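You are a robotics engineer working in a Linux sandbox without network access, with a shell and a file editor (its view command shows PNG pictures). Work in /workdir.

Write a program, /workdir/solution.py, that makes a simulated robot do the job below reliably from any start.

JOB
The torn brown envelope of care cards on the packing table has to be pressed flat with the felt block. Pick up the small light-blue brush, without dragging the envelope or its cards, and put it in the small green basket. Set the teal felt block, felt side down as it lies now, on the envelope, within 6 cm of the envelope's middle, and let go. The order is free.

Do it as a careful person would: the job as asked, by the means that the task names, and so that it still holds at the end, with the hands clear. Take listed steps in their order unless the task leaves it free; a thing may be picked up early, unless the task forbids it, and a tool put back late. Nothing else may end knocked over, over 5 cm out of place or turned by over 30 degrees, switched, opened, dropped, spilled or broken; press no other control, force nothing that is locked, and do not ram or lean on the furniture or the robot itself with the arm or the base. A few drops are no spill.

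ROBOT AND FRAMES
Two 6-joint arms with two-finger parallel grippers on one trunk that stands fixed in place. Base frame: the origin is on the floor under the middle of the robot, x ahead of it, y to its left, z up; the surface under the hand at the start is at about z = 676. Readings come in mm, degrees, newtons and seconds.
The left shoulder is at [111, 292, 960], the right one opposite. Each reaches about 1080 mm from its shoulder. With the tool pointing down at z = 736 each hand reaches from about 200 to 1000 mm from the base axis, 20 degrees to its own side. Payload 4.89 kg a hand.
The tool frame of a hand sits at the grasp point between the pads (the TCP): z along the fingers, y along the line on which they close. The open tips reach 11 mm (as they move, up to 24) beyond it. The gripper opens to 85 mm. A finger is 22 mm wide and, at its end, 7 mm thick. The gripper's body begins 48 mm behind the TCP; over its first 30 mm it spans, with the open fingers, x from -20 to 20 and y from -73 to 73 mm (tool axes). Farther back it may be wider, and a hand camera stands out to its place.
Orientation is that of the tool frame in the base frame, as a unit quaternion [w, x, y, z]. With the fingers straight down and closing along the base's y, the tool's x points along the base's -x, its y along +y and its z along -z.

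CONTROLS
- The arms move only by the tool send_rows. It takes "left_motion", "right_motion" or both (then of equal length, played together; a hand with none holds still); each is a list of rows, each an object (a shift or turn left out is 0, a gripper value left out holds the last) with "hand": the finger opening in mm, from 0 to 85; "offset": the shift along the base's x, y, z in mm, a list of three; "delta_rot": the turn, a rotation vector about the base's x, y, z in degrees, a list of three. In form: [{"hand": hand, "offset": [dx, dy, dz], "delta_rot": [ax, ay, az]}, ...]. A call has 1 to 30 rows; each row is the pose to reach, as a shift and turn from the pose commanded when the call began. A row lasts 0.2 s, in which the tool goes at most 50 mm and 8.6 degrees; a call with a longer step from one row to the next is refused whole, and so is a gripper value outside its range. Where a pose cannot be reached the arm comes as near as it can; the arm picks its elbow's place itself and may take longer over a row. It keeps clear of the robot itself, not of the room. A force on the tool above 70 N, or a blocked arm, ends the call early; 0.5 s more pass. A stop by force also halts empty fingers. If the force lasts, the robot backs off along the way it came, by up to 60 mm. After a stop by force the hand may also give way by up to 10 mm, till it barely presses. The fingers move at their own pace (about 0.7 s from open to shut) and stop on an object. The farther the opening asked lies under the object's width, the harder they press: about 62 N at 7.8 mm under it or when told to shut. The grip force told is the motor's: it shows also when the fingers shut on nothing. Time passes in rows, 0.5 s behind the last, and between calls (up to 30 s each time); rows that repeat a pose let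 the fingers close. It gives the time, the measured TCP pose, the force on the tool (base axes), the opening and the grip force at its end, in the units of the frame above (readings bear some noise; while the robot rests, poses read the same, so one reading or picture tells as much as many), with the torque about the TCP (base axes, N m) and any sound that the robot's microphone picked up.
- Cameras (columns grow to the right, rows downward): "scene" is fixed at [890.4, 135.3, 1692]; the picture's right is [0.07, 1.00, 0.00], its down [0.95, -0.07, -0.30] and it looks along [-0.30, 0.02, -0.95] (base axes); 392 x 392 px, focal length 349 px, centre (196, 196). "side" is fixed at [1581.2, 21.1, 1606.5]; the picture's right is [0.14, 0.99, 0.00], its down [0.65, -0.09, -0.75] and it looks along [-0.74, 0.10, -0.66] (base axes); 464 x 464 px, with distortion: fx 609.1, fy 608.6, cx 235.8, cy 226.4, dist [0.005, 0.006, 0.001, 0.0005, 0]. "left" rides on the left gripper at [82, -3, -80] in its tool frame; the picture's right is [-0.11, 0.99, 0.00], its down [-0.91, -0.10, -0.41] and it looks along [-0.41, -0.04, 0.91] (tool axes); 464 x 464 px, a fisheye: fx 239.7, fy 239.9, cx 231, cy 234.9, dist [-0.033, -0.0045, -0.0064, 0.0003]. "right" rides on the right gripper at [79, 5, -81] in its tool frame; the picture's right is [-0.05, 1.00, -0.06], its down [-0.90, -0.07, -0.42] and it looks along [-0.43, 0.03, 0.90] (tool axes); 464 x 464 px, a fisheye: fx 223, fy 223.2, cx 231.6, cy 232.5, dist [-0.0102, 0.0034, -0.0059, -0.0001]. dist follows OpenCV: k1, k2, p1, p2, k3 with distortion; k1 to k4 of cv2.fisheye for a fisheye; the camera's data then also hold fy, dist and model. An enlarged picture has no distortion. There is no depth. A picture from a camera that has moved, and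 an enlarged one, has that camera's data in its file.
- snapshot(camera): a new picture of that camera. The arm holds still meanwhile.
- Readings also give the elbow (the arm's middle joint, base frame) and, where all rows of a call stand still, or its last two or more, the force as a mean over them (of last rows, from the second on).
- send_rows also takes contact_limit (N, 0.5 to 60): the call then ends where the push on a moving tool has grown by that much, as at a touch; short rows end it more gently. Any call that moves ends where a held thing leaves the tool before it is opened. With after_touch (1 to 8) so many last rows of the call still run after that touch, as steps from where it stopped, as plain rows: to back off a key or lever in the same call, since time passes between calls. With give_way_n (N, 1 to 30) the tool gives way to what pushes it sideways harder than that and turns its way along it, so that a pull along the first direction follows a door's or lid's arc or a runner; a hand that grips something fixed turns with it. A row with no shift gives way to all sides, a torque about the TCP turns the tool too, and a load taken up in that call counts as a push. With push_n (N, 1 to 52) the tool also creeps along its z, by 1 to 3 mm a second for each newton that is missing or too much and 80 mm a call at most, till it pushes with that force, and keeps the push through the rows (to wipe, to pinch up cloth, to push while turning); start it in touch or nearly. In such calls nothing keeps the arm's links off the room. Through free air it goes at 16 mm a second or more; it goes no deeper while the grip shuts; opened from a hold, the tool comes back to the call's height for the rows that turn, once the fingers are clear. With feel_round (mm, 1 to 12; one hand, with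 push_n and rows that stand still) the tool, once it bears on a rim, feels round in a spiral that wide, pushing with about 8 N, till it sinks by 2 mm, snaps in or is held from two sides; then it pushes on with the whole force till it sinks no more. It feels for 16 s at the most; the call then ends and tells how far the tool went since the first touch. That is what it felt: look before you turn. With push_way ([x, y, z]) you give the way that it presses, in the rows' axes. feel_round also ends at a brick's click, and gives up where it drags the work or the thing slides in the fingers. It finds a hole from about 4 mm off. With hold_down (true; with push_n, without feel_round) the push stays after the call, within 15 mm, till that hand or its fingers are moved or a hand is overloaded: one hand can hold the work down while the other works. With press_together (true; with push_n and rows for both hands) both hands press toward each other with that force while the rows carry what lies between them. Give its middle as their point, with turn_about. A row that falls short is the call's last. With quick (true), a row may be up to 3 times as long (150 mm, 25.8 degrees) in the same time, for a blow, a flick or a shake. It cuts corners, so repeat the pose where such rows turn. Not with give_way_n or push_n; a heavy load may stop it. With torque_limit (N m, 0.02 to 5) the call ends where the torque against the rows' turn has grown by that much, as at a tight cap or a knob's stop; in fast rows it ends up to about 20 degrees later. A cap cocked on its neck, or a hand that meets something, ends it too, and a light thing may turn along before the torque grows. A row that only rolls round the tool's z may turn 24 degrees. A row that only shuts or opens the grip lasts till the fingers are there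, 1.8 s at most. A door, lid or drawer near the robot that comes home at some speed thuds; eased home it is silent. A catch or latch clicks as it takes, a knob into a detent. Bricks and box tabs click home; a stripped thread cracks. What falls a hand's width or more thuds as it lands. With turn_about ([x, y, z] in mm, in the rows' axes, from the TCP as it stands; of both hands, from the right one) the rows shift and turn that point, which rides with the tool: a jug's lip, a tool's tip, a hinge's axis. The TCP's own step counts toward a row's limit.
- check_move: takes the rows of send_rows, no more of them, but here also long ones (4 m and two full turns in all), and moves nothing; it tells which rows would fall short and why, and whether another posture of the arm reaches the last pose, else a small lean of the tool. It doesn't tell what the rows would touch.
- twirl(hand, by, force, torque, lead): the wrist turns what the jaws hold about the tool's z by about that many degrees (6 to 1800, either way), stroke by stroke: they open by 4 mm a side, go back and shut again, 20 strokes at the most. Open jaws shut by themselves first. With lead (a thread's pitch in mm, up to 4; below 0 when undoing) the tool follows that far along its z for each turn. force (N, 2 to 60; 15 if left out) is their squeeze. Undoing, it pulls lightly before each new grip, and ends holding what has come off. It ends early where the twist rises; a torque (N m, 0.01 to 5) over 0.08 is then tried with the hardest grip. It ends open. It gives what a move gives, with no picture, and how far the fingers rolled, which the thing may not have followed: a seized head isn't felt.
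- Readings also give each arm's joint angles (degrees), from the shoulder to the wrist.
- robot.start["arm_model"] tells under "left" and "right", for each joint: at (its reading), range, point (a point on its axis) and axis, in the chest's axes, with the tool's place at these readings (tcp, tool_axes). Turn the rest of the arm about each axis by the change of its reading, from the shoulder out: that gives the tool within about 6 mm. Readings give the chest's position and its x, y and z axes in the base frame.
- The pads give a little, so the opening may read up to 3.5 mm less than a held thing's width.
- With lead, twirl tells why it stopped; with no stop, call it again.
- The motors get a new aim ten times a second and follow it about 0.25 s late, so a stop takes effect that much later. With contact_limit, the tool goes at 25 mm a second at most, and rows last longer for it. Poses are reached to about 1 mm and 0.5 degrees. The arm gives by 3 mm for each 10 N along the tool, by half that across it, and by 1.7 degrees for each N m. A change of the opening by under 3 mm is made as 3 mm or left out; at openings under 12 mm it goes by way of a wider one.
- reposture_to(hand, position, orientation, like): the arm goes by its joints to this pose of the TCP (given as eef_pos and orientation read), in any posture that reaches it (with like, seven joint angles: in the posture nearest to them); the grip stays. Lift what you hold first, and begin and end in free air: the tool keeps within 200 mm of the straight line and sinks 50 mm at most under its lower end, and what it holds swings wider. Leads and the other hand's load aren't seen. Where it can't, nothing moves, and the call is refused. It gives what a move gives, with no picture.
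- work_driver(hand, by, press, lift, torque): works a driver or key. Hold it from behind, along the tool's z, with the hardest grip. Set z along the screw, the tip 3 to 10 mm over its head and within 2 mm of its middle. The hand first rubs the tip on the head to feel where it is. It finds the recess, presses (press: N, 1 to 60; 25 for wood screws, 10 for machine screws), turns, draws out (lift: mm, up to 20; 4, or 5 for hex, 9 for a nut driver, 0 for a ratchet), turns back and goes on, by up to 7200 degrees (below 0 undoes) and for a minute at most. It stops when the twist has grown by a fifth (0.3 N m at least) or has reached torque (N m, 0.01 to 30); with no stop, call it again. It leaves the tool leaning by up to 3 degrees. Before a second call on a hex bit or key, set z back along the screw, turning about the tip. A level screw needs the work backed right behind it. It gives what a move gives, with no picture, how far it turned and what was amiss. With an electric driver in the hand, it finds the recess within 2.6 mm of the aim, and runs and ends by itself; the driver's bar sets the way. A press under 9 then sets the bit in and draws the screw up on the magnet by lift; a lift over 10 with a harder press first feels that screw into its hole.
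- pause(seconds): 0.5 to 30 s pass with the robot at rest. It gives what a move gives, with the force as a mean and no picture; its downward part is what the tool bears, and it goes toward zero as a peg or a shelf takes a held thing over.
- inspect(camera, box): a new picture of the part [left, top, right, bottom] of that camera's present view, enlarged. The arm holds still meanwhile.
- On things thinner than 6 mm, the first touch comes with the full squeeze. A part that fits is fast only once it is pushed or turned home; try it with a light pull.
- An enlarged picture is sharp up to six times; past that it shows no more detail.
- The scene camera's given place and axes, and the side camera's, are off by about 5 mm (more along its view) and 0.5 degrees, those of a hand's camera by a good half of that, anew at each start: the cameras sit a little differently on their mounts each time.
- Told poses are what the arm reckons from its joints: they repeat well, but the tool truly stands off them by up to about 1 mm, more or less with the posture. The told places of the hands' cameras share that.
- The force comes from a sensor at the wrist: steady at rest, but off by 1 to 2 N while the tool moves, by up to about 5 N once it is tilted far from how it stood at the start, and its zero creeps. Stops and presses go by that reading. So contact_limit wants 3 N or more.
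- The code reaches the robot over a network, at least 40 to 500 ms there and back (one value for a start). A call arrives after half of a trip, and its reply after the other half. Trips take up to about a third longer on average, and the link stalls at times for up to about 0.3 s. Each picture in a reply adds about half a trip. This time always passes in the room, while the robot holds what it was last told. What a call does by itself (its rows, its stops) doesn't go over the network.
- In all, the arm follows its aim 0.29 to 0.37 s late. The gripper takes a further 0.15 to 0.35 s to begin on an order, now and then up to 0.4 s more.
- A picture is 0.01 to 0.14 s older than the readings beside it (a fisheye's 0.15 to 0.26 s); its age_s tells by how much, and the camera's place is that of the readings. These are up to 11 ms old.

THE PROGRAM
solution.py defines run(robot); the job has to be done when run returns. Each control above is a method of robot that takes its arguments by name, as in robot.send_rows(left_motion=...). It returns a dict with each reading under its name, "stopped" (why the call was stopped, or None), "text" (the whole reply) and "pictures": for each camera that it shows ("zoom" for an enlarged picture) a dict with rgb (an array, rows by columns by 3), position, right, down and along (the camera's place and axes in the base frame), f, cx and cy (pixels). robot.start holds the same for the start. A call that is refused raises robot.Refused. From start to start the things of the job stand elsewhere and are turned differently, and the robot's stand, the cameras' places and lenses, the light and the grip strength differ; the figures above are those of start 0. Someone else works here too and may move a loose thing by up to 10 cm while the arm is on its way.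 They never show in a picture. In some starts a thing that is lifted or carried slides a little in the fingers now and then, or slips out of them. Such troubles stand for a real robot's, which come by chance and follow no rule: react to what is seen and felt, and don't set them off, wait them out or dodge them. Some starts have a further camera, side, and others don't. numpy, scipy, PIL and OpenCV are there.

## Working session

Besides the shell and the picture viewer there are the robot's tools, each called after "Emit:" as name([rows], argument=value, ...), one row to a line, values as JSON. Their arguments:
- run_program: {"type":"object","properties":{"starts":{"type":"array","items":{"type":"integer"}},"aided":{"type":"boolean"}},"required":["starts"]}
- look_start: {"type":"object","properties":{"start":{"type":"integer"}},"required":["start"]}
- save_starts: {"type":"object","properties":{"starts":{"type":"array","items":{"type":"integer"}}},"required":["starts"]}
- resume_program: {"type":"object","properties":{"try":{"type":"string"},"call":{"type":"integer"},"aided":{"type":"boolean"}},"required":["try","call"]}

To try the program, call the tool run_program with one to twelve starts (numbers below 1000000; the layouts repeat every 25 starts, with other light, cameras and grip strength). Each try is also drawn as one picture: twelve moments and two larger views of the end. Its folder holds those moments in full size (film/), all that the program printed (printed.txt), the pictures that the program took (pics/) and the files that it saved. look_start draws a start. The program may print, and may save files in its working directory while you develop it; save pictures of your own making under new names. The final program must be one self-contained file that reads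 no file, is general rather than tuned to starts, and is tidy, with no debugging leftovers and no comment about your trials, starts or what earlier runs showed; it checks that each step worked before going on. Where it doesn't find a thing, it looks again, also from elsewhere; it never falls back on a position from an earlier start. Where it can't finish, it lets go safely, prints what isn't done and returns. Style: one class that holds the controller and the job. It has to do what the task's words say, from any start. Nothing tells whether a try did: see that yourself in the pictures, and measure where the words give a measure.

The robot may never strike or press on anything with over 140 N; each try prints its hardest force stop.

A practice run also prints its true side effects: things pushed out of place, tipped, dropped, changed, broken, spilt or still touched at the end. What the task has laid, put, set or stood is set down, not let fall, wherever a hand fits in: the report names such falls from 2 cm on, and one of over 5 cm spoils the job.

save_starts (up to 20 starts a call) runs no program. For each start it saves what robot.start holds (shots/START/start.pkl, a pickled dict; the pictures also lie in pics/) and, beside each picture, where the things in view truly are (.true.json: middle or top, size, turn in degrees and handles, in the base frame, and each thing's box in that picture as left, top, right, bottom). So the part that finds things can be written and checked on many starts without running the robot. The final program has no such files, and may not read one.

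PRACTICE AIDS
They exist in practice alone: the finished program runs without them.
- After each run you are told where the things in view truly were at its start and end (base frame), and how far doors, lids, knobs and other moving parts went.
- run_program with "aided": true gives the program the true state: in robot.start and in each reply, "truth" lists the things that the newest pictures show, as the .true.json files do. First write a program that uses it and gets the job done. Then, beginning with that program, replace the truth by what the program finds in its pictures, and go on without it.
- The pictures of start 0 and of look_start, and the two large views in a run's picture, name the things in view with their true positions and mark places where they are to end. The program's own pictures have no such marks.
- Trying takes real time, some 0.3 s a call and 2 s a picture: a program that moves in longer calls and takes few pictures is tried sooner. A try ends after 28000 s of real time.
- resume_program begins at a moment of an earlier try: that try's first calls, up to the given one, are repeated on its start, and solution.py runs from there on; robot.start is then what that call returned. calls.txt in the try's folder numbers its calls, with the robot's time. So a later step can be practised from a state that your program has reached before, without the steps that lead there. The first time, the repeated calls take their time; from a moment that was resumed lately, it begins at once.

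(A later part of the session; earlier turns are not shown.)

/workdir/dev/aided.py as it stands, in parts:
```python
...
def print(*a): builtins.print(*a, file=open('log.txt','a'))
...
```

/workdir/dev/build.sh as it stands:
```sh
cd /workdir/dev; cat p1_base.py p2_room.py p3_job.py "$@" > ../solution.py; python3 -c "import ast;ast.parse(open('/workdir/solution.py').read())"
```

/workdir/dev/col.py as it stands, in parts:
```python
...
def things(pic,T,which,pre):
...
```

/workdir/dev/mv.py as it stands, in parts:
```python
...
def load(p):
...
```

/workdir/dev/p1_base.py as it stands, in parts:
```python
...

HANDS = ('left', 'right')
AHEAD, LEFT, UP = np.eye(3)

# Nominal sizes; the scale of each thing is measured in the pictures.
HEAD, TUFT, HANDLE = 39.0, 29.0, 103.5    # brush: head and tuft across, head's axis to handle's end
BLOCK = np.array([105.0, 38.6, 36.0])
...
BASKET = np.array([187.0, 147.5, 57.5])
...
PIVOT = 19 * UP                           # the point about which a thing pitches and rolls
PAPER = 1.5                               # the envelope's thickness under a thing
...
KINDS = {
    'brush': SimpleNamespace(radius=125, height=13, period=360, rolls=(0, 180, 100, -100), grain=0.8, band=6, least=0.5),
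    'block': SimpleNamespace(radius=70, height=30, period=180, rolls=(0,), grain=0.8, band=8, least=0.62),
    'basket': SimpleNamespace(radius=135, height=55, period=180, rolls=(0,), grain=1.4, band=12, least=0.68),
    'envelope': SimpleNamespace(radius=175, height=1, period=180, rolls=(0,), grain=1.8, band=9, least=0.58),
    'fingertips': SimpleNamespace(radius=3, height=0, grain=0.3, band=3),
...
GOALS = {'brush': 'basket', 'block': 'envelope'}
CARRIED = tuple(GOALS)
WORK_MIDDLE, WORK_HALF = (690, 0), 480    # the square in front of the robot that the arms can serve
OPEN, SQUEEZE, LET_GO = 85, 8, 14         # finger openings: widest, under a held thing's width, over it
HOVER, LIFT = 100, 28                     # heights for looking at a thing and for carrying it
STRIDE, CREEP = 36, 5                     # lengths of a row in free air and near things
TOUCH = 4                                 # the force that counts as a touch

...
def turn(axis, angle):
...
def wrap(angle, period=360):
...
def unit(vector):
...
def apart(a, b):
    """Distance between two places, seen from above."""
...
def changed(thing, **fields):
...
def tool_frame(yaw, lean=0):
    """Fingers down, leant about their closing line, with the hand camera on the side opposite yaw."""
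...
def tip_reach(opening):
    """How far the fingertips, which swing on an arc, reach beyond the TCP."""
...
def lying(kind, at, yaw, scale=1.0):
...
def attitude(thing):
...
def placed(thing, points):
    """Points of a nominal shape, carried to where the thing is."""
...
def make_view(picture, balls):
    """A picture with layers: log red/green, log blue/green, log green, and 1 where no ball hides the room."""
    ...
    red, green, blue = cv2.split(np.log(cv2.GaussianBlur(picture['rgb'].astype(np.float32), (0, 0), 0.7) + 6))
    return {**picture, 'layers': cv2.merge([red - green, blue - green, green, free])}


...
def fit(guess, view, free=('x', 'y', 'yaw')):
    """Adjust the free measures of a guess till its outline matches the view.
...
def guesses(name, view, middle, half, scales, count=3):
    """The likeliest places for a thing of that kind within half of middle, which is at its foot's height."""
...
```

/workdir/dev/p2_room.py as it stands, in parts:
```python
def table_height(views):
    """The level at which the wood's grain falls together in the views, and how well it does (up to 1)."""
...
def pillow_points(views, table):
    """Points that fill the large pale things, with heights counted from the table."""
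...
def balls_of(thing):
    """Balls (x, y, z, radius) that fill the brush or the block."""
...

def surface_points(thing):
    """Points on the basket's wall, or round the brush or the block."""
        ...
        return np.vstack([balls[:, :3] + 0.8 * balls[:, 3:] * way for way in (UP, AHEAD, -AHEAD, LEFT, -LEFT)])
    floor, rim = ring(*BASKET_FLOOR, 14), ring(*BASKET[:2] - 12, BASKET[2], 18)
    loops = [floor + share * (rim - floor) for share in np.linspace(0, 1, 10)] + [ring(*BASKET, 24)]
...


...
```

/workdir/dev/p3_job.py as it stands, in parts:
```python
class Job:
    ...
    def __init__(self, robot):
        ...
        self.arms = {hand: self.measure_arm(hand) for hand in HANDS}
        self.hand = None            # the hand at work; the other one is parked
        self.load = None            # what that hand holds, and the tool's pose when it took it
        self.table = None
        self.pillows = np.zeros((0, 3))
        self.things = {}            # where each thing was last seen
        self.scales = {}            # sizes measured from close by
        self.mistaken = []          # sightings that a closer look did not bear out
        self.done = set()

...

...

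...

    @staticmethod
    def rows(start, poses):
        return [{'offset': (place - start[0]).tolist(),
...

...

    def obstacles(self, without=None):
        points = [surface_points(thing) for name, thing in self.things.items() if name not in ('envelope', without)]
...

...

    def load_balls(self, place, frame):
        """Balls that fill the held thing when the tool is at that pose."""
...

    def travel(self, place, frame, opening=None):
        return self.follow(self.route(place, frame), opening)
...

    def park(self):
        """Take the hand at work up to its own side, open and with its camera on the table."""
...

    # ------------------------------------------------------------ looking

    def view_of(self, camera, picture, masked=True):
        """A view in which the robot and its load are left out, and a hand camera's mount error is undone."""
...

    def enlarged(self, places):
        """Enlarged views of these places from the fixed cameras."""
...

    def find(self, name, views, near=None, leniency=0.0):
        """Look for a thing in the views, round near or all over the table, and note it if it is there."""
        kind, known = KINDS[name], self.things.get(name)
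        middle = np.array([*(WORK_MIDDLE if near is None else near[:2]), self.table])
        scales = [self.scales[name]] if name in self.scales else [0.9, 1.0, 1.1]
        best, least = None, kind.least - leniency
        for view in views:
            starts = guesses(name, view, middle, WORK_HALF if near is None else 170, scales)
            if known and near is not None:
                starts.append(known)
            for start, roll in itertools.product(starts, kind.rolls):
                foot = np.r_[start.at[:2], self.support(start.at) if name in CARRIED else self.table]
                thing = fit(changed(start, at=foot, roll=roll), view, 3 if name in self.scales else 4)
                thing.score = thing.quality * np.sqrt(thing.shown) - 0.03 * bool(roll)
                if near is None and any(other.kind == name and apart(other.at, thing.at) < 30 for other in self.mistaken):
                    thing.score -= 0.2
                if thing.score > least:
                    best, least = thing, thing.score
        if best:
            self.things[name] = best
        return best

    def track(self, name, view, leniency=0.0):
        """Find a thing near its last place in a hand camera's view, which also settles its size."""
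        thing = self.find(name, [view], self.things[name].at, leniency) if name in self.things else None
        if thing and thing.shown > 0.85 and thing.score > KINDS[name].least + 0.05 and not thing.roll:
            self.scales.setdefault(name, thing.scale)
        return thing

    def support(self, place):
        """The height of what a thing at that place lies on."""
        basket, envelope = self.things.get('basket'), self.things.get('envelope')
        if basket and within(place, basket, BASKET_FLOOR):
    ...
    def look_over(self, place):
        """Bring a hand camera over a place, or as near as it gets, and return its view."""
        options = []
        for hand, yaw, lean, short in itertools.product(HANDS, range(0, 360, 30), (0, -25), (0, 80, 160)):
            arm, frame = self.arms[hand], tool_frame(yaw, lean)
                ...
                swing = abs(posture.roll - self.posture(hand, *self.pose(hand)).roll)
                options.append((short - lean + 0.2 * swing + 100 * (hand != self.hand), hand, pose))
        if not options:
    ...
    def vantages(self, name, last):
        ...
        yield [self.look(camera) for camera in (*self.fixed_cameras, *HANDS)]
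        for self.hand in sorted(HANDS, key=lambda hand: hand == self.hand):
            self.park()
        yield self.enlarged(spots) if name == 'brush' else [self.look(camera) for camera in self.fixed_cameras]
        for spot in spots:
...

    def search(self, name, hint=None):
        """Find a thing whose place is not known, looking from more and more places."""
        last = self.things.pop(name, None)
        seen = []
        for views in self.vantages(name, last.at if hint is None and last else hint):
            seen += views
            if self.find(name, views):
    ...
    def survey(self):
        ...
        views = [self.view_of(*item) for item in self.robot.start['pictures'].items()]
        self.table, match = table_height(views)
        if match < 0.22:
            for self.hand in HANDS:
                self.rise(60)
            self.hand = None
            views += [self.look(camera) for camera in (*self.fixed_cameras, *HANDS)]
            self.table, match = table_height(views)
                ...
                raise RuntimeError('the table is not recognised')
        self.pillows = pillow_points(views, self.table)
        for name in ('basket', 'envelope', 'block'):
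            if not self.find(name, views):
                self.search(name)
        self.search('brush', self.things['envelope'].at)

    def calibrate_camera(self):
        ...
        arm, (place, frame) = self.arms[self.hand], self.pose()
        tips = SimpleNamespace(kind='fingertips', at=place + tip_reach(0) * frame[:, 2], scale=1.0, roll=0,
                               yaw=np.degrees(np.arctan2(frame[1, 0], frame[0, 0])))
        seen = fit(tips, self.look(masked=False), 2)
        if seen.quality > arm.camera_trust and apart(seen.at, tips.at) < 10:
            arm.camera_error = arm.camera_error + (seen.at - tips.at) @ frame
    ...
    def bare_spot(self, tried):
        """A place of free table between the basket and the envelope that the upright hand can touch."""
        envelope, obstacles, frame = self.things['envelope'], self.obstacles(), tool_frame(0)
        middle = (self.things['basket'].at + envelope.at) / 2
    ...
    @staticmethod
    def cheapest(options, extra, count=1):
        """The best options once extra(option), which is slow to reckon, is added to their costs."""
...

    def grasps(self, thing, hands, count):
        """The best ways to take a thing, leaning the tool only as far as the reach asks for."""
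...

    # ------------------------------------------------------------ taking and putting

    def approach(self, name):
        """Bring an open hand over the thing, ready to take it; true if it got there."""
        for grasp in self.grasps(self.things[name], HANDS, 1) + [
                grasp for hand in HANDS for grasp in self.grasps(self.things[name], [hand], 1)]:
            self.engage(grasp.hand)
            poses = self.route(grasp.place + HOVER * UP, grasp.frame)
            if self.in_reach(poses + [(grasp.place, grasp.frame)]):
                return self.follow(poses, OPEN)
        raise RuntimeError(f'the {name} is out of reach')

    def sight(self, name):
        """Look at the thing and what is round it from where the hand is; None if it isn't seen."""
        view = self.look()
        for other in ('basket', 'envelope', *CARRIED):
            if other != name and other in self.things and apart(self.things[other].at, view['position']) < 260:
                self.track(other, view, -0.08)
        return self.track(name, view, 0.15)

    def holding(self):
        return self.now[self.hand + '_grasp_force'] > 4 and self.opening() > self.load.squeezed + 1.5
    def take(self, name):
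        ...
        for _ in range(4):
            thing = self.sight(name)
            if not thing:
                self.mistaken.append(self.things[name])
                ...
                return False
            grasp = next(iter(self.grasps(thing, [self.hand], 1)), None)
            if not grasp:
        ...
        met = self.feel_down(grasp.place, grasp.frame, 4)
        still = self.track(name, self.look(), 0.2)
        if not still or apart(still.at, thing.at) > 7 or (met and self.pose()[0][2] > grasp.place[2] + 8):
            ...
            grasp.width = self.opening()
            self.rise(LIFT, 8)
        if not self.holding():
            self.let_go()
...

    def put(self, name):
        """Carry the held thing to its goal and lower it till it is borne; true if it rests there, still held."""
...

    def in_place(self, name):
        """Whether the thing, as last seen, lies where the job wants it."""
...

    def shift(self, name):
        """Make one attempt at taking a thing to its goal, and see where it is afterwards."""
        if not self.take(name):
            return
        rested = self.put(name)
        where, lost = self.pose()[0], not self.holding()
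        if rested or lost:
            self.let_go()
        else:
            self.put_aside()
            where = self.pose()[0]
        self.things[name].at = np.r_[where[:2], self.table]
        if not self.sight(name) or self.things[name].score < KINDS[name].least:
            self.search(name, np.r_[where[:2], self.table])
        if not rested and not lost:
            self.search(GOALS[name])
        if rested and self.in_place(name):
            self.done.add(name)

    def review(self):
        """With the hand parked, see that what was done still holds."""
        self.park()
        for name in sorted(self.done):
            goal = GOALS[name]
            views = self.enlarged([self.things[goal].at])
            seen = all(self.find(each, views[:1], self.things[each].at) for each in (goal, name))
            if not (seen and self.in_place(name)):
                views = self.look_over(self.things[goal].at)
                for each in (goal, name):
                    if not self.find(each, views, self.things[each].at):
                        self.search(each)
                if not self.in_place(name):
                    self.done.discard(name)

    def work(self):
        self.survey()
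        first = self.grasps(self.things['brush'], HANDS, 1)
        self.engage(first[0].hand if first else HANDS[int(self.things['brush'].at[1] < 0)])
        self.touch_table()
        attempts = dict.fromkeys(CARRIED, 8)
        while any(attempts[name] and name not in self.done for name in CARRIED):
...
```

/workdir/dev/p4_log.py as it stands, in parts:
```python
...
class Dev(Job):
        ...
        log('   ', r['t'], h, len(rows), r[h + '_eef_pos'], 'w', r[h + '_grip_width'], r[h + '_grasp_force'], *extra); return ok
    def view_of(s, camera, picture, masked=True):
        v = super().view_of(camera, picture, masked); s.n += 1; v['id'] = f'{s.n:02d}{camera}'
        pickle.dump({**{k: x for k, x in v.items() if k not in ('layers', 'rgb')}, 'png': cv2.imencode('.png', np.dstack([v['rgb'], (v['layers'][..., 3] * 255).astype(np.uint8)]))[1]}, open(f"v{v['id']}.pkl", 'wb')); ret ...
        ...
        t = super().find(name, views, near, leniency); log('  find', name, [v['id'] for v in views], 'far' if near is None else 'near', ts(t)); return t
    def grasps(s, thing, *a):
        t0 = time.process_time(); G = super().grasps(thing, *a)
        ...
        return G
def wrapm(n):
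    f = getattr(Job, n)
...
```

View /workdir/dev/pics/mv.png

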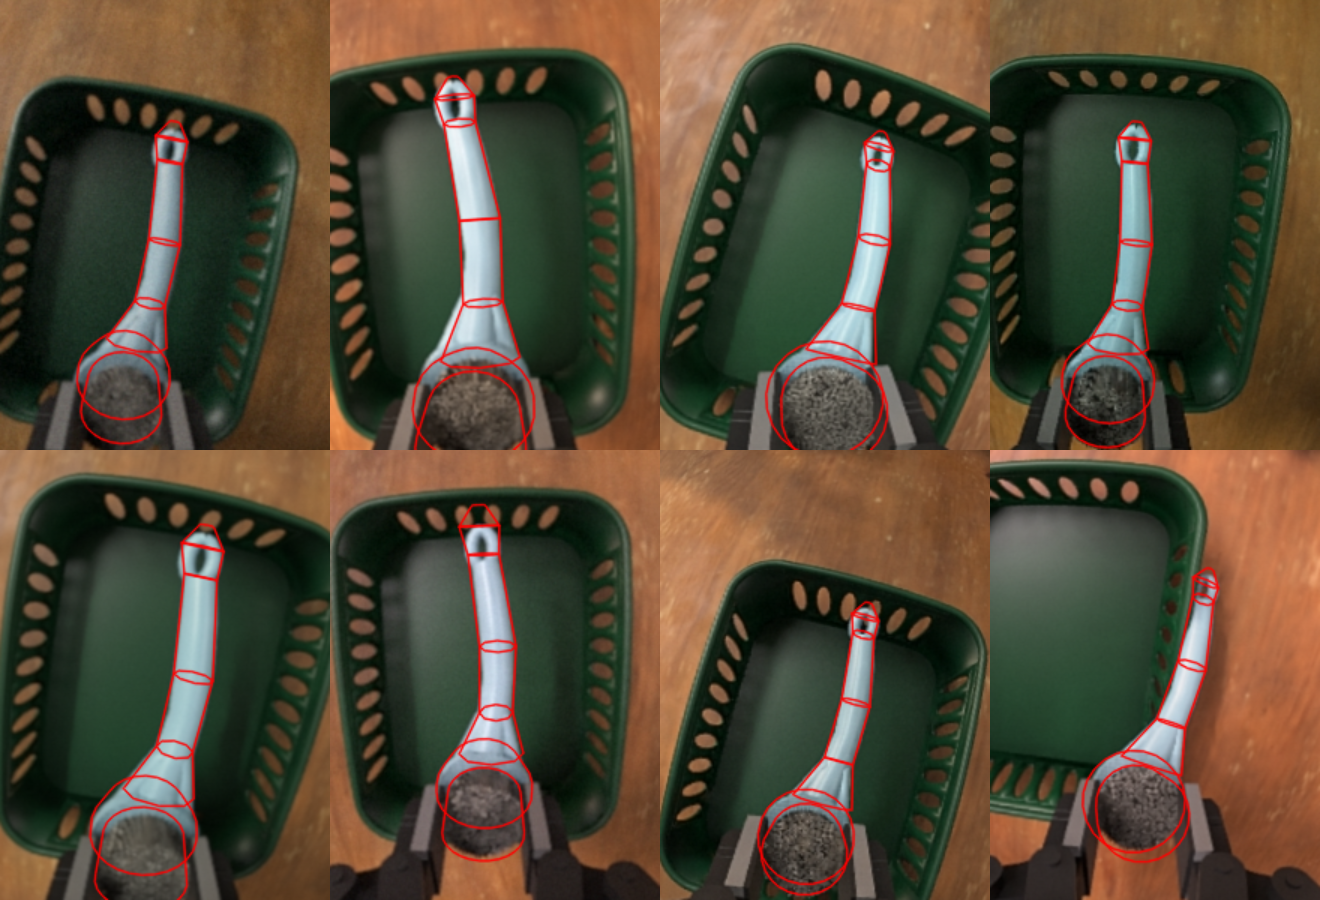

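```bash
cd /workdir/dev; cp p3_job.py p3_old.py; python3 - <<'E'
def sub(s, a, b):
    assert s.count(a) == 1, (s.count(a), a)
    return s.replace(a, b)
def between(s, a, b, new):
    i = s.index(a); j = s.index(b, i); return s[:i] + new + s[j:]

s = open('p1_base.py').read()
s = sub(s, "HANDS = ('left', 'right')\n", "HANDS = ('left', 'right')\nOTHER = {'left': 'right', 'right': 'left'}\n")
s = sub(s, "period=180, rolls=(0,), grain=0.8, band=8", "period=180, rolls=(0, 90, -90), grain=0.8, band=8")
s = sub(s, "HOVER, LIFT = 100, 28                     # heights for looking at a thing and for carrying it\n",
 "HOVER, CLEAR = 100, 12                    # height for looking at a thing, room left round a carried one\n"
 "SLIDE, DROOP = 12, {'brush': 30, 'block': 8}    # how far a held thing may sink and swing between two looks\n")
open('p1_base.py','w').write(s)

s = open('p2_room.py').read()
s = between(s, "def surface_points(thing):", "    floor, rim =", '''def shell(balls):
    """Points round the balls."""
    return np.vstack([balls[:, :3] + 0.8 * balls[:, 3:] * way for way in np.r_[np.eye(3), -np.eye(3)]])


def surface_points(thing):
    """Points on the basket's wall, or round the brush or the block."""
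    if thing.kind != 'basket':
        return shell(balls_of(thing))
''')
open('p2_room.py','w').write(s)

s = open('p3_job.py').read()
s = sub(s, "        self.hand = None            # the hand at work; the other one is parked\n", "        self.hand = HANDS[0]        # the hand at work\n")
s = sub(s, "# what that hand holds, and the tool's pose when it took it", "# what that hand holds, and the tool's pose when it was last seen")
s = sub(s, "        self.scales = {}            # sizes measured from close by\n", "")
s = between(s, "    def obstacles(self", "    @staticmethod\n    def gap", '''    def obstacles(self, hand, without=None):
        """Points on the pillows, on the things of the job and on the other arm where it parks."""
        points = [surface_points(thing) for name, thing in self.things.items() if name not in ('envelope', without)]
        other = self.arm_balls(OTHER[hand], *self.parking(OTHER[hand]), OPEN) + [0, 0, 0, 25]
        return cKDTree(np.vstack([shell(other), self.pillows + self.table * UP, *points]))

''')
s = between(s, "    def load_balls(self", "    def travel(self", '''    def carried(self, place, frame):
        """The held thing when the tool is at that pose."""
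        thing, spin = self.load.thing, frame @ self.load.frame.T
        yaw, pitch, _ = Rotation.from_matrix(spin @ attitude(thing)).as_euler('ZYX', degrees=True)
        pivot = place + spin @ (placed(thing, PIVOT) - self.load.place)
        return changed(thing, at=pivot - thing.scale * PIVOT, yaw=yaw, pitch=pitch)

    def load_balls(self, place, frame):
        """Balls that fill the held thing at that pose of the tool, also if it sags in the fingers."""
        thing = self.carried(place, frame)
        sagged = [changed(thing, at=thing.at - share * SLIDE * UP, pitch=thing.pitch + share * DROOP[thing.kind])
                  for share in (0, 0.5, 1)]
        return np.vstack([balls_of(each) for each in sagged])

    def headroom(self, place, frame):
        """How far the held thing is over the table at that pose of the tool, even if it sags."""
        balls = self.load_balls(place, frame)
        return float((balls[:, 2] - balls[:, 3]).min()) - self.table

    def room_along(self, poses, obstacles):
        """The room that the arm and its load have on a way; the arm has to keep 10 mm more."""
        opening = self.opening() if self.load else OPEN
        balls = [self.arm_balls(self.hand, *pose, opening) + [0, 0, 0, 10] for pose in poses]
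        balls += [self.load_balls(*pose) for pose in poses if self.load]
        beyond = any(not self.posture(self.hand, *pose).possible for pose in poses[3:])
        return self.gap(obstacles, np.vstack(balls)) - 100 * beyond

    def route(self, place, frame):
        """The lowest way to a pose that is clear of the things on the table, else the clearest one."""
        obstacles = self.obstacles(self.hand, without=self.load and self.load.thing.kind)
        start, end, best = self.pose(), (place, frame), None
        detours = (0, 70, -70, 140, -140) if self.load else (0,)
        for rise, aside in sorted(itertools.product((0, 30, 60, 100, 150, 220), detours),
                                  key=lambda choice: 5 * choice[0] + abs(choice[1])):
            up, over = (start[0] + rise * UP, start[1]), (place + max(0, start[0][2] + rise - place[2]) * UP, frame)
            if start[0][2] - place[2] > 150 > rise:
                up, over = start, (place + (rise + 60) * UP, frame)
            across = self.way(up, over, STRIDE)
            if aside:
                middle = across[len(across) // 2]
                middle = (middle[0] + aside * unit(np.cross(UP, place - start[0] + 1e-3)), middle[1])
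                across = self.way(up, middle, STRIDE) + self.way(middle, over, STRIDE)
            room = self.room_along(across, obstacles)
            if best is None or room > best[0] + 2:
                best = (room, up, across, over)
            if room >= CLEAR - 2:
                break
        _, up, poses, over = best
        if up[0][2] > start[0][2]:
            poses = self.way(start, up, STRIDE) + poses
        if over[0][2] > place[2]:
            poses = poses + self.way(over, end, STRIDE)
        return poses

''')
s = between(s, "    def park(self", "    # ------------------------------------------------------------ looking", '''    def parking(self, hand):
        """A pose high up on the hand's own side, with its camera on the table."""
        return np.array([480, np.copysign(330, self.arms[hand].base[1]), self.table + 400]), tool_frame(0)

    def parked(self, hand):
        return np.linalg.norm(self.pose(hand)[0] - self.parking(hand)[0]) < 40

    def park(self, *hands):
        for hand in hands:
            if not self.parked(hand):
                self.hand = hand
                self.travel(*self.parking(hand), OPEN)

    def engage(self, hand):
        """Make this the hand at work, with the other one out of its way."""
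        self.park(OTHER[hand])
        self.hand = hand

''')
s = between(s, "    def view_of(self", "    def enlarged(self", '''    def view_of(self, camera, picture):
        """A view in which the robot is left out, and a hand camera's mount error is undone."""
        if camera in HANDS:
            error = self.pose(camera)[1] @ self.arms[camera].camera_error
            picture = {**picture, 'position': picture['position'] - error}
        balls = [self.arm_balls(hand, *self.pose(hand), self.opening(hand)) for hand in HANDS]
        return make_view(picture, np.vstack(balls))

    def look(self, camera=None):
        camera = camera or self.hand
        return self.view_of(camera, self.robot.snapshot(camera=camera)['pictures'][camera])

    def look_past_load(self):
        """See how the held thing hangs now, and return the hand camera's view without it."""
        view, held = self.look(), self.carried(*self.pose())
        if held.kind == 'brush':
            seen = max((fit(changed(held, pitch=held.pitch + more), view, ('yaw', 'pitch')) for more in (0, 20, 40)),
                       key=lambda thing: thing.quality)
            if seen.quality > KINDS['brush'].least and seen.pitch > held.pitch + 6:
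                held = self.load.thing = seen
                self.load.place, self.load.frame = self.pose()
        return make_view(view, np.r_[view['balls'], balls_of(held)])

''')
s = between(s, "    def find(self", "    def support(self", '''    def find(self, name, views, near=None, leniency=0.0):
        """Look for a thing in the views, round near or all over the table, and note it if it is there.

        Where the thing was last seen, a score that falls short by leniency still counts.
        """
        kind, known = KINDS[name], self.things.get(name)
        middle = np.array([*(WORK_MIDDLE if near is None else near[:2]), self.table])
        found = []
        for view in views:
            starts = guesses(name, view, middle, WORK_HALF if near is None else 170,
                             [known.scale] if known else [0.9, 1.0, 1.1])
            if known and near is not None:
                starts.append(known)
            for start, roll in itertools.product(starts, kind.rolls):
                foot = np.r_[start.at[:2], self.support(start.at) if name in CARRIED else self.table]
                thing = fit(changed(start, at=foot, pitch=0, roll=roll), view)
                if not roll and thing.shown > 0.97 and thing.quality > 0.3:
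                    thing = fit(thing, view, ('x', 'y', 'yaw', 'scale'))
                thing.score = thing.quality * np.sqrt(thing.shown) - 0.03 * bool(roll)
                if near is None and any(old.kind == name and apart(old.at, thing.at) < 30 for old in self.mistaken):
                    thing.score -= 0.2
                found.append(thing)
        best = max(found, key=lambda thing: thing.score, default=None)
        if not best or best.score < kind.least - leniency:
            return None
        self.things[name] = best
        return best

    def track(self, name, views, leniency=0.0):
        return self.find(name, views, self.things[name].at, leniency)

''')
s = sub(s, '''and note it if it is there.

        Where the thing was last seen, a score that falls short by leniency still counts.
        """''', 'and note it if it is there."""')
s = sub(s, '''        options = []
        for hand, yaw, lean, short in''', '''        options, obstacles = [], {hand: self.obstacles(hand) for hand in HANDS}
        for hand, yaw, lean, short in''')
s = sub(s, "                options.append((short - lean + 0.2 * swing + 100 * (hand != self.hand), hand, pose))",
"""                crowding = self.crowding(self.gap(obstacles[hand], self.arm_balls(hand, *pose, OPEN)))
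                options.append((short - lean + 0.2 * swing + crowding + 100 * self.parked(hand), hand, pose))""")
s = sub(s, '''        for self.hand in sorted(HANDS, key=lambda hand: hand == self.hand):
            self.park()
''', "        self.park(*HANDS)\n")
s = between(s, "    def search(self", "            seen += views", '''    def search(self, name, hint=None):
        """Find a thing whose place is not known, looking from more and more places."""
        seen = []
        for views in self.vantages(name, hint):
''')
s = sub(s, '''            for self.hand in HANDS:
                self.rise(60)
            self.hand = None
''', '''            for hand in HANDS:
                self.hand = hand
                self.rise(60)
''')
s = sub(s, "        self.table, match = table_height(views)\n        if match < 0.22:", "        table, match = table_height(views)\n        if match < 0.22:")
s = sub(s, "            self.table, match = table_height(views)", "            table, match = table_height(views)")
s = sub(s, "        self.pillows = pillow_points(views, self.table)", "        self.table, self.pillows = table, pillow_points(views, table)")
s = between(s, "        tips = SimpleNamespace(kind='fingertips'", "        if seen.quality > arm.camera_trust", '''        tips = lying('fingertips', place + tip_reach(0) * frame[:, 2], np.degrees(np.arctan2(frame[1, 0], frame[0, 0])))
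        seen = fit(tips, make_view(self.look(), ()), ('x', 'y'))
''')
s = s.replace("self.obstacles(), ", "self.obstacles(self.hand), ")
s = between(s, "    def grasps(self", "    # ------------------------------------------------------------ taking and putting", '''    def grasps(self, thing, hand):
        """The best way for a hand to take a thing, leaning only as far as the reach asks for; None if there is none."""
        if thing.kind == 'block':
            width, low, twists = BLOCK[1] * thing.scale, 5, {0: 0, 180: 0}
        elif thing.roll:
            width, low = HEAD * thing.scale, 4
            skews = range(-40, 41, 10) if thing.roll == 180 else (0,)
            twists = {flip + skew: 0.4 * abs(skew) + 15 * (not flip) for flip in (0, 180) for skew in skews}
        else:
            # By the tuft, best with one pad toward the handle, which then cannot swing down.
            width, low = TUFT * thing.scale, 17 * thing.scale + 2.5
            twists = {twist: np.interp(abs(twist), (0, 90, 180), TWIST) for twist in range(-180, 180, 15)}
        options = []
        for twist, lean in itertools.product(twists, range(-50, 51, 5)):
            frame = tool_frame(thing.yaw + twist, lean)
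            # The pads' lower corner stays at the height low, and their axis meets the thing's 8 mm from the tips.
            tips = thing.at + 8 * frame[:, 2]
            tips[2] = thing.at[2] + low + 10 * abs(frame[2, 0])
            place = tips - tip_reach(width) * frame[:, 2]
            swing = abs(self.posture(hand, place, frame).roll - self.now[hand + '_joint angles'][6])
            cost = twists[twist] + abs(lean) + 0.5 * max(lean, 0) + 0.03 * swing + self.strain(hand, place, frame)
            options += [SimpleNamespace(thing=thing, hand=hand, place=place, frame=frame, width=width,
                                        opening=min(width + spare, OPEN), cost=cost + (30 - spare) / 2)
                        for spare in (30, 14)]
        obstacles, onward = self.obstacles(hand, without=thing.kind), {}

        def extra(grasp):
            grasp.room = self.room_at(obstacles, self.arm_balls(hand, grasp.place, grasp.frame, grasp.opening))
            key = grasp.frame.tobytes()
            if key not in onward:
                onward[key] = self.placing(grasp, obstacles)
            return self.crowding(grasp.room) + (onward[key].cost if onward[key] else np.inf)

        return self.cheapest(options, extra)

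    def placing(self, grasp, obstacles):
        """The best tool pose at which a thing, so held, rests in its goal; None if there is none."""
        thing, goal = grasp.thing, self.things[GOALS[grasp.thing.kind]]
        rests = []
        if thing.kind == 'brush':
            for flip, skew, shift in itertools.product((0, 180), (0, 15, -15, 30, -30), (0, 5, 10, 15, 20)):
                yaw = goal.yaw + flip + skew
                head = goal.at + (shift - (HANDLE - HEAD / 2) / 2 * thing.scale) * turn(UP, yaw)[:, 0]
                rests.append((head, yaw, 0.1 * abs(skew) + 0.2 * shift))
        else:
            inward = unit((self.arms[grasp.hand].base - goal.at) * [1, 1, 0])
            for yaw, short in itertools.product(range(0, 360, 15), (10, 22, 34)):
                rests.append((goal.at + short * inward, goal.yaw + yaw, short - 10 + 0.05 * abs(wrap(yaw, 90))))
        options, wrist = [], self.posture(grasp.hand, *(self.pose() if self.load else (grasp.place, grasp.frame))).roll
        for (at, yaw, cost), droop in itertools.product(rests, {0, thing.pitch}):
            rest = changed(thing, at=np.r_[at[:2], self.support(goal.at)], yaw=yaw, pitch=0)
            spin = attitude(changed(rest, pitch=droop)) @ attitude(thing).T
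            place, frame = placed(rest, PIVOT) + spin @ (grasp.place - placed(thing, PIVOT)), spin @ grasp.frame
            cost += abs(droop) + self.strain(grasp.hand, place, frame)
            if cost < np.inf:
                cost += (0.15 if self.load else 0.03) * abs(self.posture(grasp.hand, place, frame).roll - wrist)
                options.append(SimpleNamespace(thing=rest, place=place, frame=frame, cost=cost))

        def extra(option):
            balls = self.arm_balls(grasp.hand, option.place, option.frame, grasp.width + LET_GO)
            return self.crowding(min(self.room_at(obstacles, balls), self.gap(obstacles, balls_of(option.thing))))

        return self.cheapest(options, extra)

''')
s = between(s, "    def cheapest(", "    @staticmethod\n    def crowding", '''    def cheapest(options, extra):
        """The best option once extra(option), which is slow to reckon, is added to its cost."""
        best, bound = None, np.inf
        for option in sorted(options, key=lambda option: option.cost):
            if option.cost >= bound:
                break
            option.cost += extra(option)
            if option.cost < bound:
                best, bound = option, option.cost
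        return best

    def room_at(self, obstacles, balls):
        """The room that an arm has from the obstacles, and its bulky parts from the table."""
        bulky = balls[balls[:, 3] > 15]
        return min(self.gap(obstacles, balls), (bulky[:, 2] - bulky[:, 3]).min() - self.table - 15)

''')
s = between(s, "    def approach(self", "    def holding(self", '''    def approach(self, name):
        """Bring an open hand over the thing, ready to take it; true if it got there."""
        grasps = filter(None, (self.grasps(self.things[name], hand) for hand in HANDS))
        for grasp in sorted(grasps, key=lambda grasp: grasp.cost + 25 * self.parked(grasp.hand)):
            self.engage(grasp.hand)
            poses = self.route(grasp.place + HOVER * UP, grasp.frame)
            if self.in_reach(poses + [(grasp.place, grasp.frame)]):
                return self.follow(poses, OPEN)
        raise RuntimeError(f'the {name} is out of reach')

    def sight(self, name, leniency):
        """Look at the thing and what is round it from where the hand is; None if it isn't seen."""
        view = self.look()
        for other, thing in list(self.things.items()):
            if other != name and apart(thing.at, view['position']) < 260:
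                self.track(other, [view], -0.08)
        return self.track(name, [view], leniency)

''')
s = sub(s, "            thing = self.sight(name)\n", "            thing = self.sight(name, 0.1)\n")
s = sub(s, "                self.search(name)\n                return False", "                self.search(name, self.things[name].at)\n                return False")
s = sub(s, "next(iter(self.grasps(thing, [self.hand], 1)), None)", "self.grasps(thing, self.hand)")
s = sub(s, "self.track(name, self.look(), 0.2)", "self.track(name, [self.look()], 0.2)")
s = sub(s, "            self.rise(LIFT, 8)\n", "            self.rise(CLEAR - self.headroom(*self.pose()), 10)\n")
s = between(s, "    def put(self", "    def in_place(self", '''    def lower(self, place, frame):
        """Sink with the held thing toward the pose till it is borne; true if it then lies low and is still held."""
        floor = (place - 10 * UP, frame)
        if self.feel_down(*floor, 28) and self.holding() and self.pose()[0][2] > place[2] + 5:
            self.bears(*floor)
        return self.holding() and self.pose()[0][2] < place[2] + 25

    def put(self, name):
        """Carry the held thing to its goal and lower it; true if it rests there, still held."""
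        goal, seen = GOALS[name], False
        for _ in range(6):
            plan = self.holding() and self.placing(self.load, self.obstacles(self.hand, without=name))
            if not plan:
                return False
            rim = BASKET[2] * self.things[goal].scale if goal == 'basket' else PAPER
            over = plan.place + (rim + CLEAR - self.headroom(plan.place, plan.frame)) * UP
            place, frame = self.pose()
            if seen and apart(place, over) < 25 and np.trace(frame.T @ plan.frame) > 2.9:
                if self.follow(self.way((place, frame), (over, plan.frame), 15)) and self.lower(plan.place, plan.frame):
                    return True
                seen = False
            if self.holding() and (self.pose()[0][2] < place[2] - 5 or seen and self.headroom(place, frame) < rim):
                self.rise(rim + CLEAR - self.headroom(*self.pose()))
            seen = self.holding() and self.travel(over, plan.frame)
            if seen and not self.track(goal, [self.look_past_load()], 0.2):
                if not self.track(goal, self.enlarged([self.things[goal].at]), 0.1):
                    return False
        return False

    def put_aside(self):
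        """Set what is held on free table, or failing that on whatever is under it, and let go."""
        if self.holding():
            place, frame = self.pose()
            spot = np.r_[self.bare_spot([])[0][:2], place[2] + CLEAR - self.headroom(place, frame)]
            if self.strain(self.hand, spot, frame) < np.inf:
                self.travel(spot, frame)
        if self.holding():
            place, frame = self.pose()
            self.lower(place + (self.table - self.carried(place, frame).at[2]) * UP, frame)
        self.let_go()

''')
s = s[:s.index("    def shift(self")] + '''    def shift(self, name):
        """Make one attempt at taking a thing to its goal, and see where it is afterwards."""
        if self.take(name):
            stranded = not self.put(name) and self.holding()
            if stranded:
                self.put_aside()
            else:
                self.let_go()
            if not self.sight(name, 0):
                self.search(name, self.things[name].at)
            if stranded:
                self.search(GOALS[name], self.things[GOALS[name]].at)
        if self.in_place(name):
            self.done.add(name)

    def review(self):
        """With the hands parked, see that what was done still holds."""
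        self.park(*HANDS)
        for name in sorted(self.done):
            self.done.remove(name)
            pair = (GOALS[name], name)
            place = self.things[GOALS[name]].at
            views = self.enlarged([place])[:1]
            if not (all(self.track(each, views) for each in pair) and self.in_place(name)):
                views = self.look_over(place)
                for each in pair:
                    if not self.track(each, views, 0.1):
                        self.search(each, place)
            if self.in_place(name):
                self.done.add(name)

    def work(self):
        self.survey()
        grasps = {hand: self.grasps(self.things['brush'], hand) for hand in HANDS}
        self.engage(min(HANDS, key=lambda hand: grasps[hand].cost if grasps[hand] else np.inf))
        self.touch_table()
        attempts = dict.fromkeys(CARRIED, 8)
        while any(attempts[name] and name not in self.done for name in CARRIED):
            for name in CARRIED:
                while attempts[name] and name not in self.done:
                    attempts[name] -= 1
                    try:
                        self.shift(name)
                    except (RuntimeError, self.robot.Refused) as trouble:
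                        print(f'Trouble with the {name}: {trouble}')
                        attempts[name] //= 2
                        if self.load:
                            self.put_aside()
            self.review()

    def run(self):
        try:
            self.work()
        except (RuntimeError, self.robot.Refused) as trouble:
            print(f'Stopping: {trouble}')
        try:
            if self.load:
                self.put_aside()
            if self.table:
                self.park(*HANDS)
        except self.robot.Refused as trouble:
            print(f'The hands could not be cleared: {trouble}')
        for name, task in (('brush', 'the brush in the basket'), ('block', 'the felt block on the envelope')):
            print(f"{'Done' if name in self.done else 'Not done'}: {task}.")


def run(robot):
    Job(robot).run()
'''
s = sub(s, '''        self.load = None
        self.grip(self.opening() + LET_GO)''', '''        thing, self.load = self.carried(*self.pose()), None
        self.things[thing.kind] = changed(thing, at=np.r_[thing.at[:2], self.support(thing.at)], pitch=0)
        self.grip(self.opening() + LET_GO)''')
s = s.replace("self.grasps(", "self.best_grasp(").replace("def grasps(", "def best_grasp(")
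open('p3_job.py','w').write(s)

s = open('p1_base.py').read()
s = sub(s, "return {**picture, 'layers'", "return {**picture, 'balls': balls, 'layers'")
s = sub(s, "TOUCH = 4 ", "TWIST = (35, 0, 20)\nTOUCH = 4 ")
open('p1_base.py','w').write(s)

s = open('p4_log.py').read()
s = sub(s, "def view_of(s, camera, picture, masked=True):\n        v = super().view_of(camera, picture, masked)", "def view_of(s, camera, picture):\n        v = super().view_of(camera, picture)")
s = between(s, "    def grasps(s", "def wrapm", '''    def best_grasp(s, thing, hand):
        t0 = time.process_time(); g = super().best_grasp(thing, hand)
        if g: log('  grasp', g.hand, 'cost %.0f room %.0f lean %.0f twist %.0f open %.0f camz %.0f' % (g.cost, g.room, np.degrees(np.arccos(np.clip(-g.frame[2, 2], -1, 1))), wrap(np.degrees(np.arctan2(-g.frame[0, 1], g.frame[1, 1])) - thing.yaw), g.opening, (g.frame @ s.arms[g.hand].camera)[2]), '%.1fs' % (time.process_time() - t0))
        return g
    def look_past_load(s):
        a = s.carried(*s.pose()); v = super().look_past_load(); b = s.carried(*s.pose())
        log('  held', v['id'], 'pitch %.0f -> %.0f dyaw %.0f' % (a.pitch, b.pitch, wrap(b.yaw - a.yaw))); return v
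    def lower(s, place, frame):
        r = super().lower(place, frame); log('  lowered', r, 'high by %.1f' % (s.pose()[0][2] - place[2])); return r
''')
open('p4_log.py','w').write(s)
E
sh build.sh p4_log.py; python3 -m pyflakes ../solution.py 2>&1 | head
```

```text
python3.13: No module named pyflakes
```

Emit:
run_program(starts=[7,15,16,17,18,19,20,21])

```text
start 7: the program ran to its end; ended at 104 s after 48 calls; force stops 0; side effects: none; picture: runs/008_start7/film.png
truly, at the start (base frame, mm): small blue brush middle [972.0, -28.0, 757.0], turned 14.0 degrees; small green basket top [569.0, -172.0, 743.0], turned 84.0 degrees; teal felt block middle [701.0, 14.0, 757.0], turned 92.0 degrees; torn brown envelope middle [925.0, 31.0, 740.0]; small green basket middle [569.0, -172.0, 769.0], turned 84.0 degrees; lint roller middle [322.0, -575.0, 766.0], turned 73.0 degrees
truly, at the end (base frame, mm): small blue brush middle [571.0, -167.0, 761.0], turned 68.0 degrees; small green basket top [569.0, -172.0, 743.0], turned 84.0 degrees; teal felt block middle [931.0, 26.0, 760.0], turned 56.0 degrees; torn brown envelope middle [925.0, 32.0, 740.0]; small green basket middle [569.0, -172.0, 769.0], turned 84.0 degrees; lint roller middle [322.0, -575.0, 766.0], turned 73.0 degrees
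truly, parts that move: tape roller turns from 0 (shut) to 360 (open) degrees: 0 at the start, 0 to 0 on the way, 0 at the end; tape drum turns from 0 (shut) to 360 (open) degrees: 0 at the start, 0 to 0 on the way, 0 at the end
Done: the brush in the basket.
Done: the felt block on the envelope.

start 15: the program ran to its end; ended at 117 s after 48 calls; force stops 0; side effects: none; picture: runs/008_start15/film.png
truly, at the start (base frame, mm): small blue brush middle [1031.0, -50.0, 776.0], turned 17.0 degrees; small green basket top [631.0, -221.0, 763.0], turned 88.0 degrees; teal felt block middle [536.0, 120.0, 777.0], turned 174.0 degrees; torn brown envelope middle [980.0, 7.0, 759.0]; small green basket middle [631.0, -221.0, 788.0], turned 88.0 degrees
truly, at the end (base frame, mm): small blue brush middle [636.0, -216.0, 780.0], turned 65.0 degrees; small green basket top [631.0, -221.0, 763.0], turned 88.0 degrees; teal felt block middle [988.0, 2.0, 782.0], turned 29.0 degrees; torn brown envelope middle [978.0, 6.0, 759.0]; small green basket middle [631.0, -221.0, 788.0], turned 88.0 degrees
truly, parts that move: tape roller turns from 0 (shut) to 360 (open) degrees: 0 at the start, 0 to 0 on the way, 0 at the end; tape drum turns from 0 (shut) to 360 (open) degrees: 0 at the start, 0 to 0 on the way, 0 at the end
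Done: the brush in the basket.
Done: the felt block on the envelope.

start 16: the program ran to its end; ended at 107 s after 48 calls; force stops 0; side effects: none; picture: runs/008_start16/film.png
truly, at the start (base frame, mm): small blue brush middle [935.0, -110.0, 759.0], turned 17.0 degrees; small green basket top [542.0, -273.0, 745.0], turned 87.0 degrees; teal felt block middle [617.0, -75.0, 757.0], turned -143.0 degrees; torn brown envelope middle [885.0, -53.0, 742.0]; small green basket middle [542.0, -273.0, 769.0], turned 87.0 degrees; bare quilted pillow middle [725.0, 372.0, 792.0]; lint roller middle [362.0, -697.0, 767.0], turned 48.0 degrees
truly, at the end (base frame, mm): small blue brush middle [546.0, -261.0, 763.0], turned 56.0 degrees; small green basket top [542.0, -273.0, 745.0], turned 87.0 degrees; teal felt block middle [892.0, -57.0, 761.0], turned -152.0 degrees; torn brown envelope middle [885.0, -53.0, 742.0]; small green basket middle [542.0, -273.0, 769.0], turned 87.0 degrees; bare quilted pillow middle [725.0, 372.0, 792.0]
truly, parts that move: tape roller turns from 0 (shut) to 360 (open) degrees: -0 at the start, -0 to -0 on the way, -0 at the end; tape drum turns from 0 (shut) to 360 (open) degrees: -0 at the start, -0 to -0 on the way, -0 at the end
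Done: the brush in the basket.
Done: the felt block on the envelope.

start 17: the program ran to its end; ended at 102 s after 48 calls; force stops 0; side effects: none; picture: runs/008_start17/film.png
truly, at the start (base frame, mm): small blue brush middle [944.0, -151.0, 793.0], turned 14.0 degrees; small green basket top [529.0, -302.0, 780.0], turned 84.0 degrees; teal felt block middle [671.0, 1.0, 793.0], turned -93.0 degrees; torn brown envelope middle [895.0, -90.0, 777.0]; small green basket middle [529.0, -302.0, 805.0], turned 84.0 degrees; bare quilted pillow middle [748.0, 357.0, 828.0]
truly, at the end (base frame, mm): small blue brush middle [524.0, -288.0, 798.0], turned 68.0 degrees; small green basket top [529.0, -302.0, 780.0], turned 84.0 degrees; teal felt block middle [905.0, -98.0, 797.0], turned -108.0 degrees; torn brown envelope middle [895.0, -90.0, 776.0]; small green basket middle [529.0, -302.0, 805.0], turned 84.0 degrees; bare quilted pillow middle [748.0, 357.0, 828.0]
truly, parts that move: tape roller turns from 0 (shut) to 360 (open) degrees: 0 at the start, 0 to 0 on the way, 0 at the end; tape drum turns from 0 (shut) to 360 (open) degrees: 0 at the start, 0 to 0 on the way, 0 at the end
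Done: the brush in the basket.
Done: the felt block on the envelope.

start 18: the program ran to its end; ended at 107 s after 48 calls; force stops 0; side effects: none; picture: runs/008_start18/film.png
truly, at the start (base frame, mm): small blue brush middle [950.0, -121.0, 782.0], turned 14.0 degrees; small green basket top [538.0, -271.0, 768.0], turned 84.0 degrees; teal felt block middle [459.0, -32.0, 780.0], turned -131.0 degrees; torn brown envelope middle [901.0, -60.0, 765.0]; small green basket middle [538.0, -271.0, 794.0], turned 84.0 degrees; clear tape roll middle [554.0, -768.0, 787.0], turned 80.0 degrees; bare quilted pillow middle [755.0, 384.0, 816.0]
truly, at the end (base frame, mm): small blue brush middle [539.0, -273.0, 786.0], turned 69.0 degrees; small green basket top [538.0, -270.0, 768.0], turned 84.0 degrees; teal felt block middle [905.0, -67.0, 784.0], turned -138.0 degrees; torn brown envelope middle [901.0, -60.0, 765.0]; small green basket middle [538.0, -270.0, 794.0], turned 84.0 degrees; bare quilted pillow middle [755.0, 384.0, 816.0]
truly, parts that move: tape roller turns from 0 (shut) to 360 (open) degrees: 0 at the start, 0 to 0 on the way, 0 at the end; tape drum turns from 0 (shut) to 360 (open) degrees: 0 at the start, 0 to 0 on the way, 0 at the end
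Done: the brush in the basket.
Done: the felt block on the envelope.

start 19: the program ran to its end; ended at 114 s after 50 calls; force stops 0; side effects: none; picture: runs/008_start19/film.png
truly, at the start (base frame, mm): small blue brush middle [879.0, 122.0, 711.0], turned 24.0 degrees; small green basket top [531.0, -77.0, 699.0], turned 94.0 degrees; teal felt block middle [286.0, 272.0, 711.0], turned 46.0 degrees; torn brown envelope middle [825.0, 170.0, 697.0]; bare quilted pillow middle [624.0, 546.0, 743.0]; small green basket middle [531.0, -77.0, 722.0], turned 94.0 degrees
truly, at the end (base frame, mm): small blue brush middle [536.0, -89.0, 715.0], turned -59.0 degrees; small green basket top [532.0, -77.0, 699.0], turned 94.0 degrees; teal felt block middle [829.0, 174.0, 714.0], turned 51.0 degrees; torn brown envelope middle [825.0, 170.0, 696.0]; lint roller middle [357.0, -502.0, 719.0], turned 61.0 degrees; bare quilted pillow middle [624.0, 546.0, 743.0]; clear tape roll middle [624.0, -517.0, 717.0], turned 114.0 degrees
truly, parts that move: tape roller turns from 0 (shut) to 360 (open) degrees: -0 at the start, -0 to -0 on the way, -0 at the end; tape drum turns from 0 (shut) to 360 (open) degrees: -0 at the start, -0 to -0 on the way, -0 at the end
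Done: the brush in the basket.
Done: the felt block on the envelope.

start 20: the program ran to its end; ended at 101 s after 47 calls; force stops 0; side effects: none; picture: runs/008_start20/film.png
truly, at the start (base frame, mm): small blue brush middle [901.0, 19.0, 698.0], turned 20.0 degrees; small green basket top [551.0, -154.0, 687.0], turned 91.0 degrees; teal felt block middle [335.0, 92.0, 699.0], turned 133.0 degrees; torn brown envelope middle [852.0, 68.0, 684.0]; small green basket middle [551.0, -154.0, 710.0], turned 91.0 degrees; bare quilted pillow middle [679.0, 447.0, 729.0]; lint roller middle [400.0, -565.0, 705.0], turned 81.0 degrees; clear tape roll middle [598.0, -603.0, 703.0], turned 57.0 degrees
truly, at the end (base frame, mm): small blue brush middle [556.0, -159.0, 702.0], turned -55.0 degrees; small green basket top [551.0, -154.0, 687.0], turned 91.0 degrees; teal felt block middle [857.0, 72.0, 703.0], turned 154.0 degrees; torn brown envelope middle [852.0, 68.0, 684.0]; bare quilted pillow middle [679.0, 447.0, 729.0]; small green basket middle [551.0, -154.0, 710.0], turned 91.0 degrees; lint roller middle [400.0, -565.0, 705.0], turned 81.0 degrees
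truly, parts that move: tape roller turns from 0 (shut) to 360 (open) degrees: 0 at the start, 0 to 0 on the way, -0 at the end; tape drum turns from 0 (shut) to 360 (open) degrees: 0 at the start, 0 to 0 on the way, -0 at the end
Done: the brush in the basket.
Done: the felt block on the envelope.

start 21: the program ran to its end; ended at 109 s after 48 calls; force stops 0; side effects: none; picture: runs/008_start21/film.png
truly, at the start (base frame, mm): small blue brush middle [962.0, 53.0, 789.0], turned 16.0 degrees; small green basket top [549.0, -117.0, 775.0], turned 87.0 degrees; teal felt block middle [359.0, 187.0, 790.0], turned -56.0 degrees; torn brown envelope middle [910.0, 113.0, 772.0]; small green basket middle [549.0, -117.0, 801.0], turned 87.0 degrees
truly, at the end (base frame, mm): small blue brush middle [552.0, -125.0, 794.0], turned -59.0 degrees; small green basket top [549.0, -117.0, 775.0], turned 87.0 degrees; teal felt block middle [916.0, 113.0, 793.0], turned -167.0 degrees; torn brown envelope middle [909.0, 113.0, 772.0]; small green basket middle [549.0, -117.0, 801.0], turned 87.0 degrees
truly, parts that move: tape roller turns from 0 (shut) to 360 (open) degrees: 0 at the start, 0 to 0 on the way, 0 at the end; tape drum turns from 0 (shut) to 360 (open) degrees: 0 at the start, 0 to 0 on the way, 0 at the end
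Done: the brush in the basket.
Done: the felt block on the envelope.
```

```bash
cd /workdir; cat > dev/sm.py <<'E'
import sys,glob,re
for d in sorted(glob.glob(f'/workdir/runs/{sys.argv[1]}_start*'),key=lambda d:int(d.split('start')[-1])):
    L=open(d+'/log.txt').read().split('\n');out=[];g=''
    for i,l in enumerate(L):
        if l.startswith('  grasp'): m=re.search(r'grasp (.)\w+ cost (\S+) room (\S+) lean (\S+) twist (\S+)',l);g='%s c%s r%s L%s T%s'%m.groups()
        if l.startswith('< take'): out.append('['+g+']' if 'True' in l else 'TAKEFAIL')
        if l.startswith('  held'):
            a,b=re.search(r'pitch (\S+) -> (\S+)',l).groups()
            if abs(float(a)-float(b))>1: out.append('droop'+b)
        if l.startswith('  lowered'): out.append(('low' if 'True' in l else 'LOWFAIL')+l.split()[-1])
        if 'left the tool' in l: out.append('SLIP')
        if 'out of reach' in l: out.append('REACH')
        if re.match('> (put_aside|look_over|tip_over)',l): out.append(l.split()[1].upper())
        if l.startswith('> search') and i>5: out.append('SEARCH'+l.split()[2])
        if l.startswith('< calibrate'): out.append('cal'+l.split()[-1])
        if re.search(r'roll -?[1-9]',l): out.append('ROLL'+l.split()[1]+re.search(r'roll (\S+)',l)[1])
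    q=[float(x) for x in re.findall(r"find brush \['\d+(?:left|right)'\].* q (\S+)",'\n'.join(L))]
    print(d.split('start')[-1],'' if 'side' in L[1] else 'NOSIDE',*out,'qb',*q)
E
python3 dev/sm.py 008; python3 dev/mv.py 4 0.75 008_start16:10,11 008_start18:10,11 008_start19:10,11,12 008_start15:11
```

```text
7  cal0.5 [r c36 r20 L20 T-135] low1.2 [r c28 r40 L25 T-180] low8.2 qb 0.73 0.75 0.78
15  cal0.62 [r c51 r28 L30 T-150] low1.5 [r c39 r40 L30 T-180] low5.4 qb 0.7 0.72 0.75
16  cal0.74 ROLLblock90 [r c12 r40 L0 T-90] low2.0 [r c11 r37 L5 T0] low6.4 qb 0.74 0.75 0.76
17  cal0.64 [r c15 r40 L0 T-90] low-1.6 [r c11 r40 L10 T-180] low12.8 qb 0.6 0.65 0.75
18  cal0.5 [r c20 r28 L5 T-135] low0.2 [r c16 r40 L10 T180] low4.9 qb 0.51 0.54 0.68
19  cal0.65 [l c6 r40 L0 T-90] low1.3 [l c63 r40 L40 T0] low10.0 qb 0.76 0.77 0.74
20  cal0.73 [l c13 r40 L5 T90] low0.9 [l c7 r40 L0 T-180] low5.3 qb 0.72 0.74 0.77
21  cal0.6 [l c29 r40 L15 T120] low0.7 [l c20 r40 L10 T-180] low8.8 qb 0.75 0.74 0.71
```

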